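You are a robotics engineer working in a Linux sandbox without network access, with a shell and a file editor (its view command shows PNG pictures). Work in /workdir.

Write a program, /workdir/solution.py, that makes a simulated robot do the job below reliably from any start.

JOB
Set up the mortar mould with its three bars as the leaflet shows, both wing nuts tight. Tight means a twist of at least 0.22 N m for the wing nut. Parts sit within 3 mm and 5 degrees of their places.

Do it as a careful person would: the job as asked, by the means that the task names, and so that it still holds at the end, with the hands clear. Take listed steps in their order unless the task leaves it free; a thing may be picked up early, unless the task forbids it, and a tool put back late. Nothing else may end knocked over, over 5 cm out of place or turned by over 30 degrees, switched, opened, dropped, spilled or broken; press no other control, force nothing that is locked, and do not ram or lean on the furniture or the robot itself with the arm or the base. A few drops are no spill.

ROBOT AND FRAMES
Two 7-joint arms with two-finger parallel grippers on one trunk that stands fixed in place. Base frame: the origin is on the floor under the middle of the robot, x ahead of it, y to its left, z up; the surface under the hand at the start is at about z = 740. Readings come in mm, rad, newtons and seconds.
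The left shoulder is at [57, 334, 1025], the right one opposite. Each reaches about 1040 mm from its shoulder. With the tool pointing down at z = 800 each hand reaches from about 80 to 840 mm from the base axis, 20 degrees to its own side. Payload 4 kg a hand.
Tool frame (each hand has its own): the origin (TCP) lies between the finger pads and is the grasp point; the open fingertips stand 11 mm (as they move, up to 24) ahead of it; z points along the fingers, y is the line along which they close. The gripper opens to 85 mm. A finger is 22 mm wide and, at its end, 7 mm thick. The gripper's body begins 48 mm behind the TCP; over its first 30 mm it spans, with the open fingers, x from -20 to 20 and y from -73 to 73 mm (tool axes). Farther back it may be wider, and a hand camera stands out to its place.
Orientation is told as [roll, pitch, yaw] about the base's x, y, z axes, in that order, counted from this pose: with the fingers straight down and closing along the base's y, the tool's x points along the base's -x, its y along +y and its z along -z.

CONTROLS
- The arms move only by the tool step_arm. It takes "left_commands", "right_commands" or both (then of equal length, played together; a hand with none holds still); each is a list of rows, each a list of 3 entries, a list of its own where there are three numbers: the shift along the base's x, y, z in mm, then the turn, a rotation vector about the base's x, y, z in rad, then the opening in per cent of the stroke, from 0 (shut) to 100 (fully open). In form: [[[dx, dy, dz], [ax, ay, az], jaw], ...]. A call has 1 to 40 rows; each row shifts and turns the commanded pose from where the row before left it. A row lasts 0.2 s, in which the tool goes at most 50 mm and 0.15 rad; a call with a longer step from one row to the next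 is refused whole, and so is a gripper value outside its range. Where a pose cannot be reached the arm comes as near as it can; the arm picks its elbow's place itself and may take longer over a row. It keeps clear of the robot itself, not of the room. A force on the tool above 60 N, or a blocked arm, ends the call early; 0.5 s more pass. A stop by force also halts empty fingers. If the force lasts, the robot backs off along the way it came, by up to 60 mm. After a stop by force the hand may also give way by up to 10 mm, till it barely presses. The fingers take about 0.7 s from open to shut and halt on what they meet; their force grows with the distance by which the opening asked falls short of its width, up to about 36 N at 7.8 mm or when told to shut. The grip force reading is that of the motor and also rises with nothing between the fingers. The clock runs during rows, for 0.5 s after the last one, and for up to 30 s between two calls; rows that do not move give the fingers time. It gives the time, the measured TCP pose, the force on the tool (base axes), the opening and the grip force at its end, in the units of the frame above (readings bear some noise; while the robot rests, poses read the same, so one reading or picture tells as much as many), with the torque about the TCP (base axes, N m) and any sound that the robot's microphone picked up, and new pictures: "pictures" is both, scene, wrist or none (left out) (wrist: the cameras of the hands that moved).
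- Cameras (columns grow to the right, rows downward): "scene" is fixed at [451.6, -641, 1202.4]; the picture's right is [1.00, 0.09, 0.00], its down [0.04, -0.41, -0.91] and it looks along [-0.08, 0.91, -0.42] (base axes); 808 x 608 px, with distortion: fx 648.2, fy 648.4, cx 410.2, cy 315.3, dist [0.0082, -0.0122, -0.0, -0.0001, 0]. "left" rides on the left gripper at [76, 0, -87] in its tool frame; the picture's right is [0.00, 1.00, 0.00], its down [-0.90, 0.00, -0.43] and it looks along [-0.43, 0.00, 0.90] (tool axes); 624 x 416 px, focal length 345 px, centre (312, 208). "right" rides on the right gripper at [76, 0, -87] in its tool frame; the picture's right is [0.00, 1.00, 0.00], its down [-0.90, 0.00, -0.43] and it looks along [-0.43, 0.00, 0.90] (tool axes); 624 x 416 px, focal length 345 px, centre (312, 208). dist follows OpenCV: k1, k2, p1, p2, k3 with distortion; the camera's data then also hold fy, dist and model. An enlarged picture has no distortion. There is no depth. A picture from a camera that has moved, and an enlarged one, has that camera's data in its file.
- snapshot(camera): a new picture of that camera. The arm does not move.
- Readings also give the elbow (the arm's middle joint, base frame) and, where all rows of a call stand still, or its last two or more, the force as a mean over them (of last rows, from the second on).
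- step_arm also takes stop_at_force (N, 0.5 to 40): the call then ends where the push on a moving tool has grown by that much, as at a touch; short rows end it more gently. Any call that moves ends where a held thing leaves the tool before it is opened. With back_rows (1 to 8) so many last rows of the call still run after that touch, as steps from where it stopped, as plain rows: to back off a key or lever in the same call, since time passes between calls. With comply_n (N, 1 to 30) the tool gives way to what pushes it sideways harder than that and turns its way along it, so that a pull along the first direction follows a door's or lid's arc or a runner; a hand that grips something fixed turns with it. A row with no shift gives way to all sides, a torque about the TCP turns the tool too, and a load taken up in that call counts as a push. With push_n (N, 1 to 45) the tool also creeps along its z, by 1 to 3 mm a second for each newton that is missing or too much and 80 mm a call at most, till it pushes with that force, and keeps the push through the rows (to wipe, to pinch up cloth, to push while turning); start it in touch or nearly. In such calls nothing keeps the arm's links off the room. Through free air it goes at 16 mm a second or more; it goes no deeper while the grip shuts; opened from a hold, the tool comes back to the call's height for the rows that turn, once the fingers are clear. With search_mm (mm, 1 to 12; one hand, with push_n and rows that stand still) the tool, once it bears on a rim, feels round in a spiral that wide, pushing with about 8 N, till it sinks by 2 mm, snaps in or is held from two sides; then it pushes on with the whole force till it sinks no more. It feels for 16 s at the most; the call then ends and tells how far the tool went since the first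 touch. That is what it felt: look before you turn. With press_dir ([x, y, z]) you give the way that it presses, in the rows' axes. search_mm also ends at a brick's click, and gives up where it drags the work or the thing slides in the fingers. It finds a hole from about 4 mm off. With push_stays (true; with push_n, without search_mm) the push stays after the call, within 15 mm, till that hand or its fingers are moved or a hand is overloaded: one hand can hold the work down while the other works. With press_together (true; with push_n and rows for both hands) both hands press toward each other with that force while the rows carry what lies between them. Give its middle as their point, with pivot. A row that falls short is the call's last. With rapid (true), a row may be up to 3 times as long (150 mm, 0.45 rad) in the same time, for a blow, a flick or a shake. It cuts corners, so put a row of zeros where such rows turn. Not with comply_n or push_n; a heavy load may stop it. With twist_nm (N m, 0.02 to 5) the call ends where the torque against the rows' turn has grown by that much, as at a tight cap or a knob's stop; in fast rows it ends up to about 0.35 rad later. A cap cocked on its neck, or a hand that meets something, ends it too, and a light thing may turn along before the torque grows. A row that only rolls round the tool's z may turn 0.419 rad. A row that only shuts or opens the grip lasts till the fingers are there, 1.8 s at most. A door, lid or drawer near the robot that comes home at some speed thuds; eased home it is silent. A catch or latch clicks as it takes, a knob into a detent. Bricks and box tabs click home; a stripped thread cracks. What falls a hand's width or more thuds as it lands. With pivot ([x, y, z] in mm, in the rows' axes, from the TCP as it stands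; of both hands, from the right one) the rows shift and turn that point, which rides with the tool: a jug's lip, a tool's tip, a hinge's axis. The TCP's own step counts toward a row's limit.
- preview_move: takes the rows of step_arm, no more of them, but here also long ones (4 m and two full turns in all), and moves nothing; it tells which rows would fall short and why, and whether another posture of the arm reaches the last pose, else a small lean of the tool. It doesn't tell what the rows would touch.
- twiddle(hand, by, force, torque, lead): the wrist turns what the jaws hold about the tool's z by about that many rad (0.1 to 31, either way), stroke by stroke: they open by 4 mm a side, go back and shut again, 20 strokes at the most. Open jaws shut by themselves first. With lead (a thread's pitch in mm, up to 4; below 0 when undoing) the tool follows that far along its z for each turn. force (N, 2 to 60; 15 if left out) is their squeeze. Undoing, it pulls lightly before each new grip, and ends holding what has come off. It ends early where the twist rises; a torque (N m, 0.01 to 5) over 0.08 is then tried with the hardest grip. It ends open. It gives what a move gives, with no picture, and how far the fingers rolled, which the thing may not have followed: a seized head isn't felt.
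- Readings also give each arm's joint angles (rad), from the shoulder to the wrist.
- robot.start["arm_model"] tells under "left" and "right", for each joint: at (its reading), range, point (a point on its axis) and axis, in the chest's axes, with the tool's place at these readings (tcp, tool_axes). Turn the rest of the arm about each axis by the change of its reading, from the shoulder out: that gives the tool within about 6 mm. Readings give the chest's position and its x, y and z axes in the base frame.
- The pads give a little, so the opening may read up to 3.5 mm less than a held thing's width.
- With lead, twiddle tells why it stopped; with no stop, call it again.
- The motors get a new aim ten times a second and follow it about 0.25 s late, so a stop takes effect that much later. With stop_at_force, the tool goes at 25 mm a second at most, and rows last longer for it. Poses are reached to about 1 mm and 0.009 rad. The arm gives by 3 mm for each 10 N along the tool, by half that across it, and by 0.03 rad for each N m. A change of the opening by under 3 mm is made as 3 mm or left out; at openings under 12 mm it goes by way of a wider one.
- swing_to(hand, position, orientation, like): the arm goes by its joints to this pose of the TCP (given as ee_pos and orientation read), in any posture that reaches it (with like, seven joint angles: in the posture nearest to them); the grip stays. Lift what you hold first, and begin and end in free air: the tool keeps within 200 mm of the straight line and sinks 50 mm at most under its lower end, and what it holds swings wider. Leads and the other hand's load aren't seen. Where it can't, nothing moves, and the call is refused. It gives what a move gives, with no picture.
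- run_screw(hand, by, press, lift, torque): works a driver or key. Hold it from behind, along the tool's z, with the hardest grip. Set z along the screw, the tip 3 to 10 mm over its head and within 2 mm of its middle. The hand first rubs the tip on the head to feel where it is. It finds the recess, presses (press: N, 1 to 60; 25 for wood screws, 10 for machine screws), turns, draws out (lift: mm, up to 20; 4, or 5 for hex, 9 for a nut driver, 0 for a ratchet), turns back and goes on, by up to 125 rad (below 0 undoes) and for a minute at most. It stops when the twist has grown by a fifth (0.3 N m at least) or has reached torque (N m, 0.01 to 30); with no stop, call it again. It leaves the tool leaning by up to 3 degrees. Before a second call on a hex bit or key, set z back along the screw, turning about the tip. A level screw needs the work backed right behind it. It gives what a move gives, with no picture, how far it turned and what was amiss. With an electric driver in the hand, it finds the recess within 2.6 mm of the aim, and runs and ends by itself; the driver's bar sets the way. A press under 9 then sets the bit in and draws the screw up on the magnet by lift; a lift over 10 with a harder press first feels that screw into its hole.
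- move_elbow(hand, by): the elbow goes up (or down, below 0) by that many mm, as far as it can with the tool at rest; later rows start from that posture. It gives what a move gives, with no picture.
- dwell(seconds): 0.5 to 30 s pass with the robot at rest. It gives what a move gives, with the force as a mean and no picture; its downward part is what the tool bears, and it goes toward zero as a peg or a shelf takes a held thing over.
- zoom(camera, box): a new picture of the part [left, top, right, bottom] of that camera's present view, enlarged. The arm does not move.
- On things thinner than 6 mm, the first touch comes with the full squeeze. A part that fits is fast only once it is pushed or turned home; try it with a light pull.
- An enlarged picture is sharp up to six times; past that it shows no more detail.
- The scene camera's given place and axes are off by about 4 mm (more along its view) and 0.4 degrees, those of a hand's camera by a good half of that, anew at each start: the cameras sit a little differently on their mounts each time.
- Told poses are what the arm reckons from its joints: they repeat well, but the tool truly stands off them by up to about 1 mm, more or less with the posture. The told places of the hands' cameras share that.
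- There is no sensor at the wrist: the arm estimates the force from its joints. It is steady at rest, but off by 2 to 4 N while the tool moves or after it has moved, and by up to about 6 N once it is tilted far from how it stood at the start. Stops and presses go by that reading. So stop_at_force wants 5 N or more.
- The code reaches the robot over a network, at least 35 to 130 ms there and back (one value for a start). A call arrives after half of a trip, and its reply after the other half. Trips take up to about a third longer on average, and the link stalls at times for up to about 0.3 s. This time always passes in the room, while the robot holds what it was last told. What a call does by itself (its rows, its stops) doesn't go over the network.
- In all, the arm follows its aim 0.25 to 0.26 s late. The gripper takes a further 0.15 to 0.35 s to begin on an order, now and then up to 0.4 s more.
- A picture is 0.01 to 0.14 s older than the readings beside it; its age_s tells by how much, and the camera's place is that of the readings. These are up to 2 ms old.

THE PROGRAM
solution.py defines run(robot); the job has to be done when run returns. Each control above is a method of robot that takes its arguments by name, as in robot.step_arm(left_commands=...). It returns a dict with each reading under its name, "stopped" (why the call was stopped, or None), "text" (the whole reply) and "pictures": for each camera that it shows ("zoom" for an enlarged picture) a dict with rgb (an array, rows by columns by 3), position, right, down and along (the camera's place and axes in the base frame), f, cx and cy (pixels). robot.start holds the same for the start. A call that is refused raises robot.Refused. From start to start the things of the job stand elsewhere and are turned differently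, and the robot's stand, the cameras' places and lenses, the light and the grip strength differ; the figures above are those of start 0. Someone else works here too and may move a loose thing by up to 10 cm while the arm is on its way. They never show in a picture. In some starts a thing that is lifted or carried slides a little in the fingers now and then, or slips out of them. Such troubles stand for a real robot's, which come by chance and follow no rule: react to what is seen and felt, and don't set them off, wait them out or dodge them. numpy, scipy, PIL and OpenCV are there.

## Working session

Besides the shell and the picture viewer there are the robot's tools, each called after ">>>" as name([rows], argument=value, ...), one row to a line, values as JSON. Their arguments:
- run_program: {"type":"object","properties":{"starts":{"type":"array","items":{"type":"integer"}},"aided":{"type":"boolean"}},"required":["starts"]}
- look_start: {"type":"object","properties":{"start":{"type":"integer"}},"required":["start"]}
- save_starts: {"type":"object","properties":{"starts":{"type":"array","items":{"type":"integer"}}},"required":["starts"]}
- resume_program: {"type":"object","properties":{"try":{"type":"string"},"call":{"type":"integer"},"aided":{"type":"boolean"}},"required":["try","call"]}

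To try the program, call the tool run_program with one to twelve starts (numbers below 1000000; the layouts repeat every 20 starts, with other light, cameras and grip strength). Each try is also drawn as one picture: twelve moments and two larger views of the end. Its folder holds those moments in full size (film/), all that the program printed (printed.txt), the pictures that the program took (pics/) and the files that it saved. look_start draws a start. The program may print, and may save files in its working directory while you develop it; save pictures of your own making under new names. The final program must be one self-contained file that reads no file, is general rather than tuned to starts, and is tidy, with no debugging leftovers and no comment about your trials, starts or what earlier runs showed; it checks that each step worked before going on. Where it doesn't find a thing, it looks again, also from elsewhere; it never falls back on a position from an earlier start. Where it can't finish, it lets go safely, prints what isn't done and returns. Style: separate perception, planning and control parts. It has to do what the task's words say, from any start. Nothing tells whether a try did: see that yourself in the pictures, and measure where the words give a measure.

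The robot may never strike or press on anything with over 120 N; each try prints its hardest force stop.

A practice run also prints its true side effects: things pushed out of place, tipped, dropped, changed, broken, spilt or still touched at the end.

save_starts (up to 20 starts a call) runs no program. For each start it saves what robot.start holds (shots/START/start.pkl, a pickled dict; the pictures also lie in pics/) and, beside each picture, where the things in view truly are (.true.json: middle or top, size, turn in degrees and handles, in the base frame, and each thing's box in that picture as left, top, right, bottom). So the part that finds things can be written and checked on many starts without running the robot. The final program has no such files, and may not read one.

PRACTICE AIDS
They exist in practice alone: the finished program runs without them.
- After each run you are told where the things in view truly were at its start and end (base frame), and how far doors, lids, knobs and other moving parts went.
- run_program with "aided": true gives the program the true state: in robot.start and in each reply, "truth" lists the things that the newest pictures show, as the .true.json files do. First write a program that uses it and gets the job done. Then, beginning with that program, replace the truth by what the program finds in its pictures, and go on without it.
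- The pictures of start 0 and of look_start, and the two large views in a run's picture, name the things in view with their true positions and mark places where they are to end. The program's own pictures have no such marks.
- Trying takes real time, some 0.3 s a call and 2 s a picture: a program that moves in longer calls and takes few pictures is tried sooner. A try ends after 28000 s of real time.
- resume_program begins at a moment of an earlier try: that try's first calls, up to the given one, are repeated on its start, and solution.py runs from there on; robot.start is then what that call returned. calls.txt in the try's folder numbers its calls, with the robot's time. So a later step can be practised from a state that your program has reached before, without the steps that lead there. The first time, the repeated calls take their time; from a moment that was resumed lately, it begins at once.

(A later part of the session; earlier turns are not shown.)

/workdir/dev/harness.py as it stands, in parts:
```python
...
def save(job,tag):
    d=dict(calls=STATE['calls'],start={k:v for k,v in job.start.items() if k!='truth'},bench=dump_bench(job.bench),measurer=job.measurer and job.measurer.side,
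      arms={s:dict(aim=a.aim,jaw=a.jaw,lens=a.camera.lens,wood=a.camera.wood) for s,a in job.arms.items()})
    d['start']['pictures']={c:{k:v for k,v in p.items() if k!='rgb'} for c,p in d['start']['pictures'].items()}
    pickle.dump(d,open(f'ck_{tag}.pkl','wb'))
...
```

View /tmp/a.png

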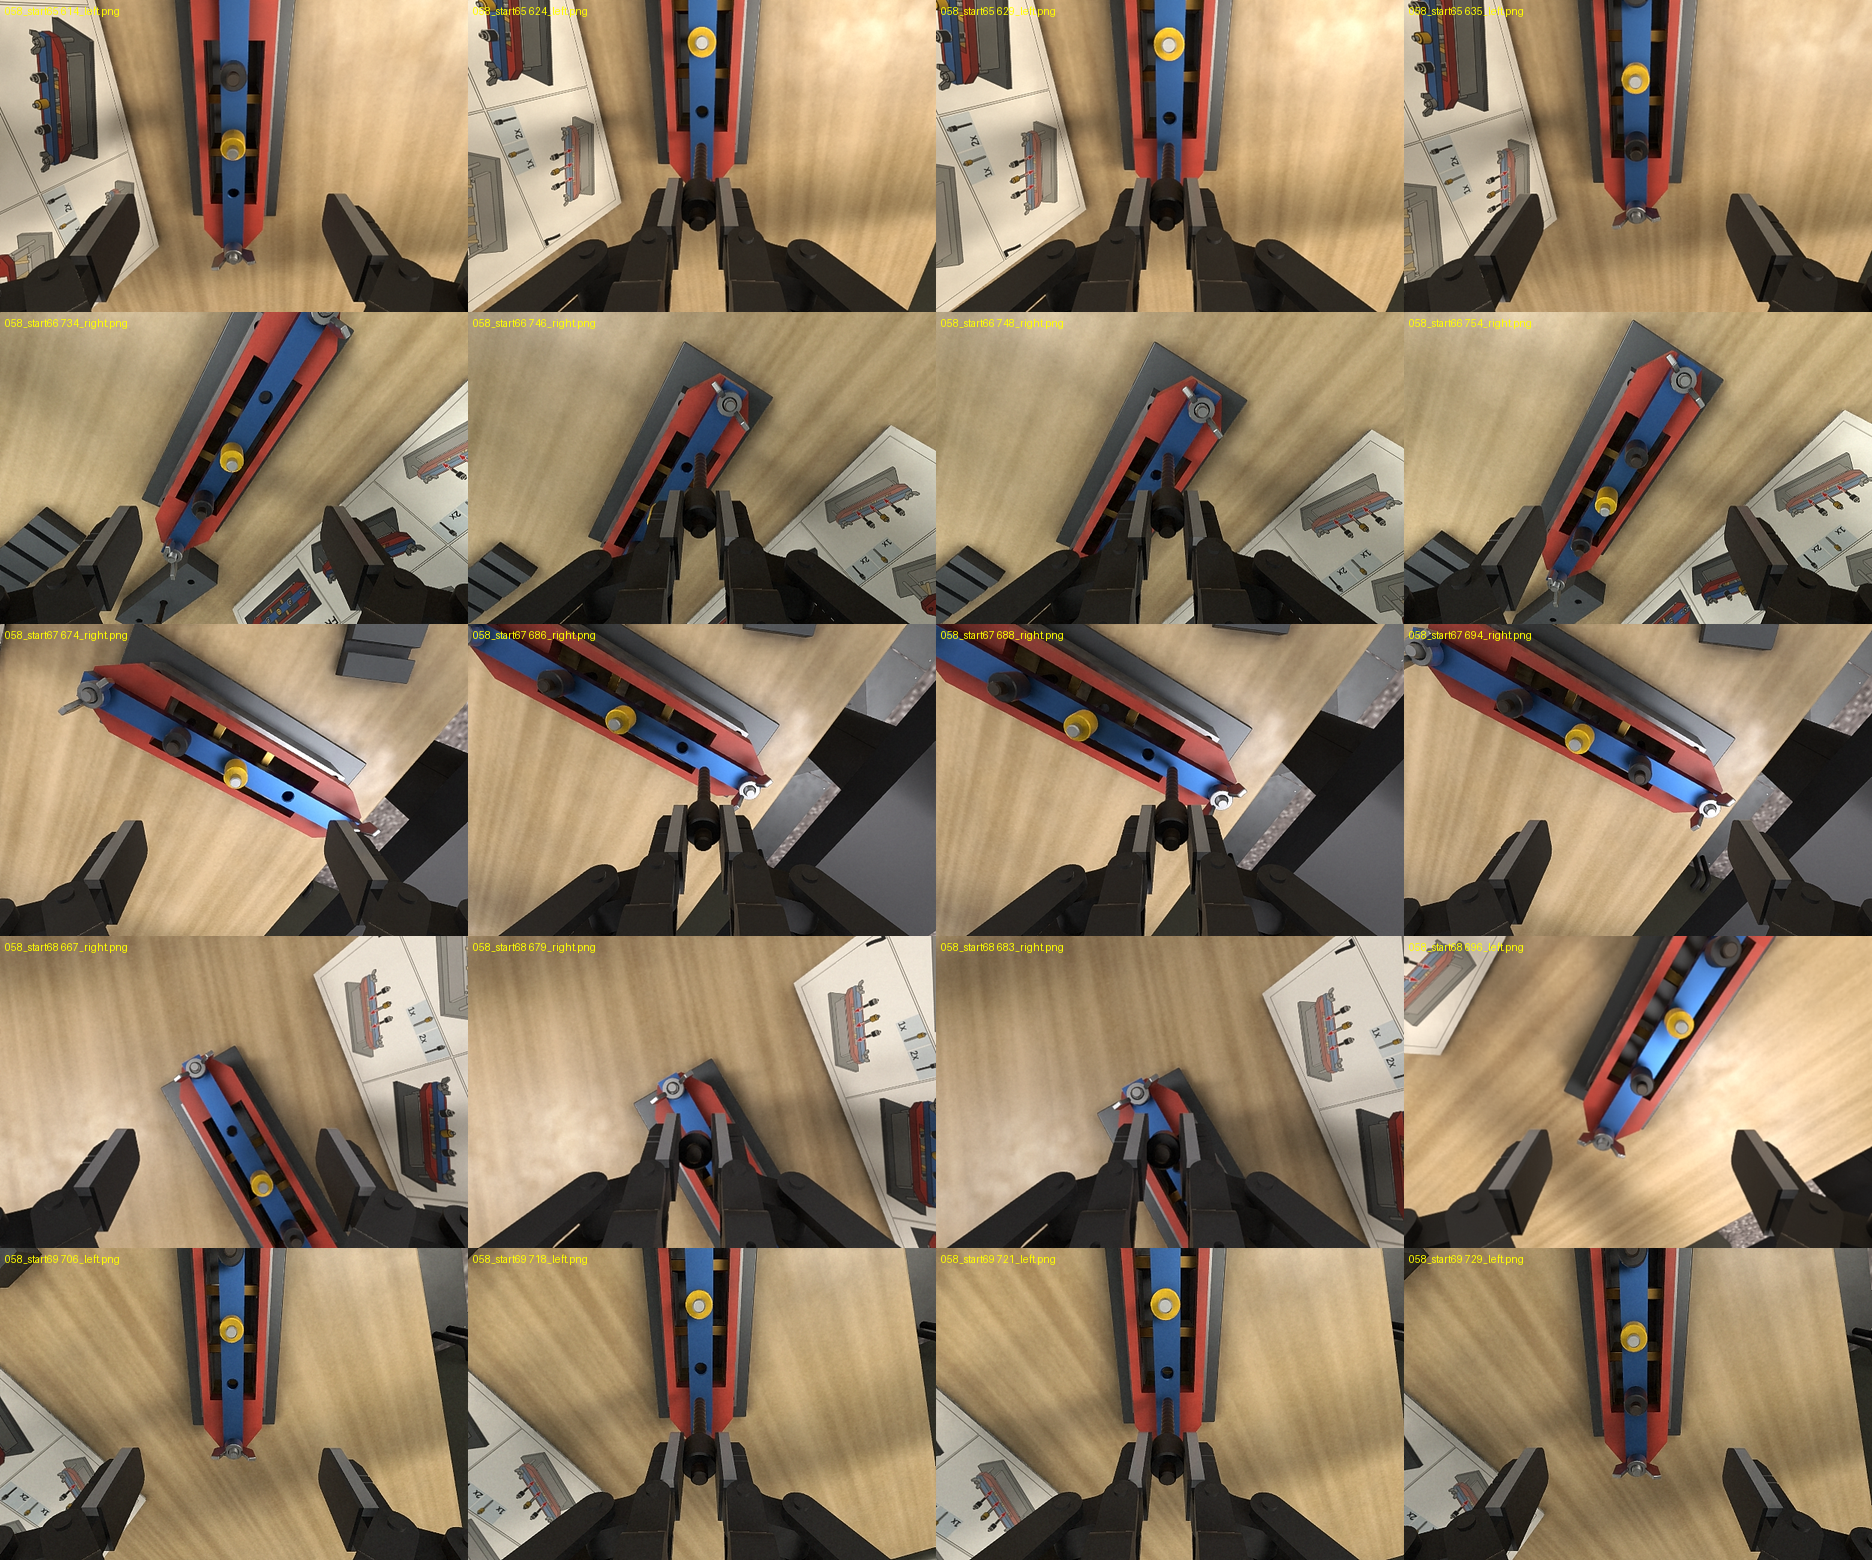

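View /workdir/runs/058_start68/film.png

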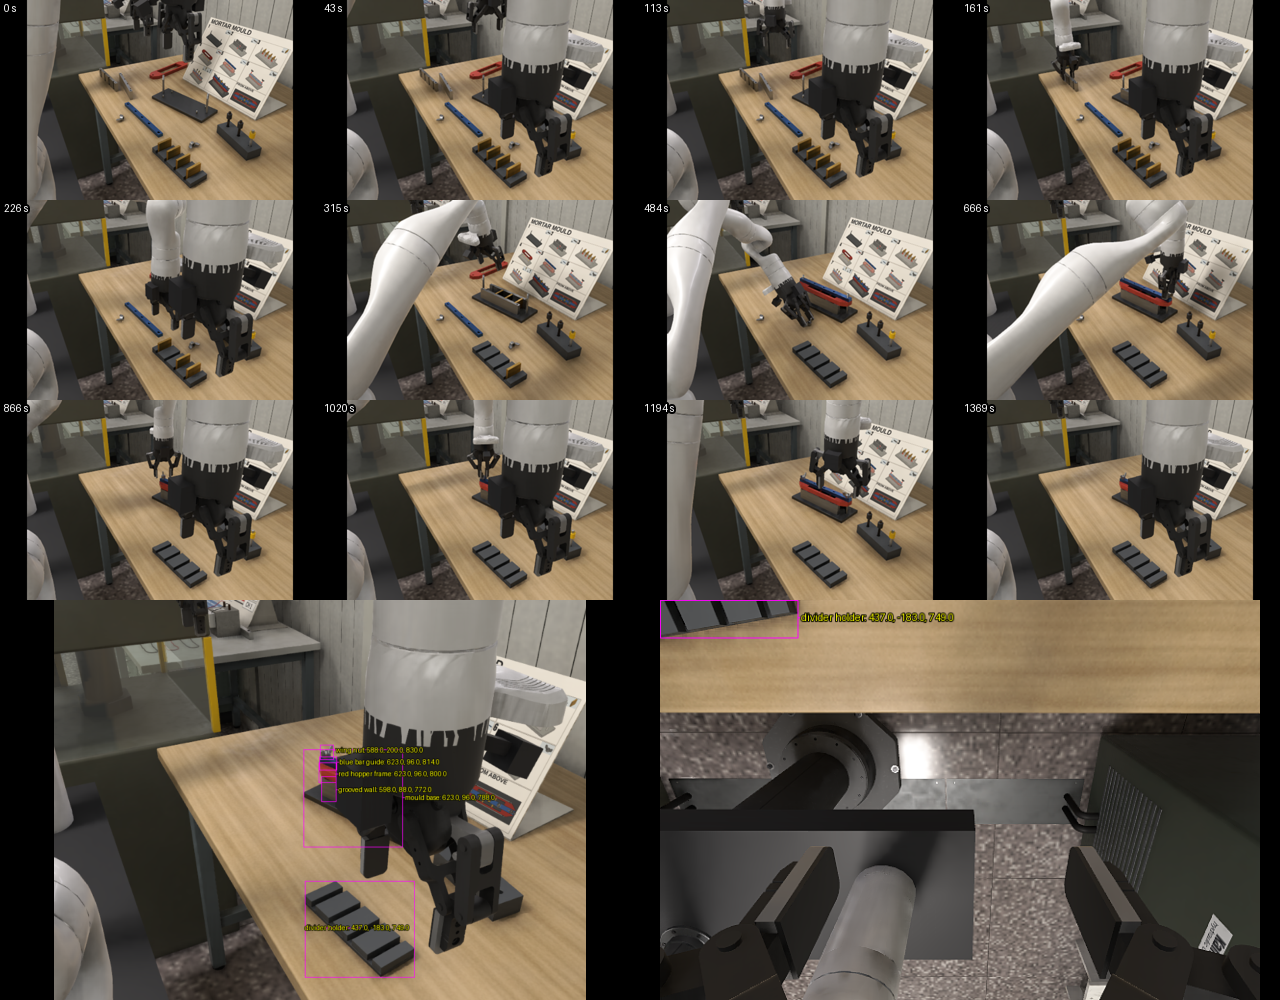

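```bash
cd /workdir && cmp solution.py runs/058_start68/solution.py && cmp solution.py runs/057_start77/solution.py && echo same; grep -n -i "start [0-9]\|trial run\|debug\|TODO\|earlier run" solution.py | head
python3 - <<'E'
import glob,json,numpy as np
from PIL import Image, ImageDraw
def crops(run,point,lo,hi,n,half):
    out=[]
    for f in sorted(glob.glob(f'runs/{run}/pics/*_*.json'),key=lambda f:int(f.split('/')[-1].split('_')[0])):
        k=int(f.split('/')[-1].split('_')[0])
        if not lo<=k<=hi or 'scene' in f or 'true' in f: continue
        c=json.load(open(f)); d=np.array(point)-c['position']; z=d@c['along']
        if z<60 or z>330: continue
        u,v=c['cx']+c['f']*(d@c['right'])/z, c['cy']+c['f']*(d@c['down'])/z
        if 30<u<594 and 30<v<330:
            r=half*c['f']/z
            im=Image.open(f[:-4]+'png').convert('RGB').crop((u-r,v-r,u+r,v+r)).resize((300,300),Image.LANCZOS)
            ImageDraw.Draw(im).text((4,4),run+' '+f.split('/')[-1],fill='yellow'); out.append(im)
    return out[-n:]
rows=[crops('058_start68',(658,-8,828),560,700,5,40),crops('058_start68',(623,96,790),170,215,5,125),crops('057_start77',(631,156,790),170,215,5,125)]
m=Image.new('RGB',(1500,900))
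for j,r in enumerate(rows):
    for i,im in enumerate(r): m.paste(im,(300*i,300*j))
m.save('/tmp/b.png'); print([len(r) for r in rows])
E
```

```text
same
[5, 5, 5]
```

View /tmp/b.png

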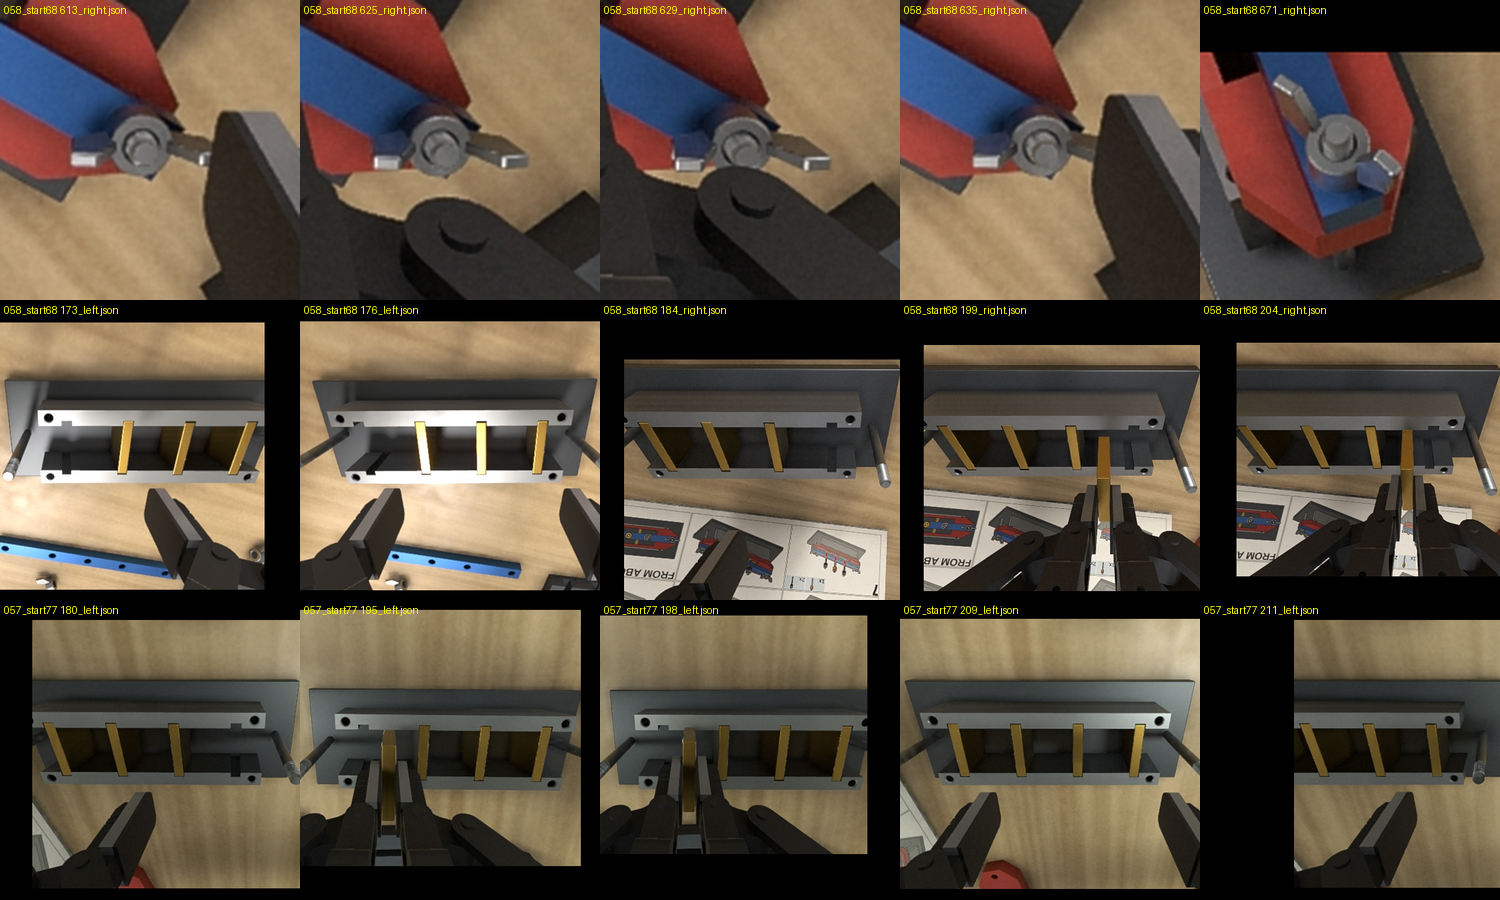

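```bash
cd /workdir && python3 - <<'E'
import glob
from PIL import Image, ImageDraw
fs=[f for f in sorted(glob.glob('runs/058_start68/pics/*.png'),key=lambda f:int(f.split('/')[-1].split('_')[0])) if 205<=int(f.split('/')[-1].split('_')[0])<=240][:3]
m=Image.new('RGB',(624*3,416))
for i,f in enumerate(fs):
    im=Image.open(f).convert('RGB'); ImageDraw.Draw(im).text((4,4),f.split('/')[-1],fill='yellow'); m.paste(im,(624*i,0))
m.save('/tmp/b.png')
E
```

```text
(no output)
```

View /tmp/b.png

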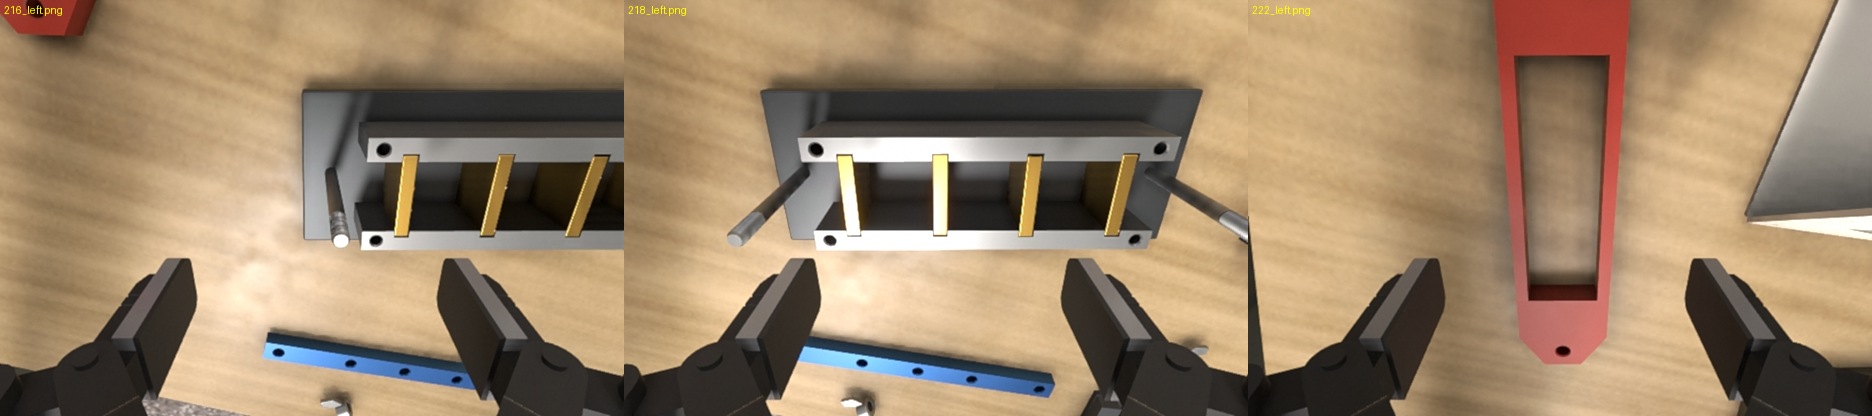

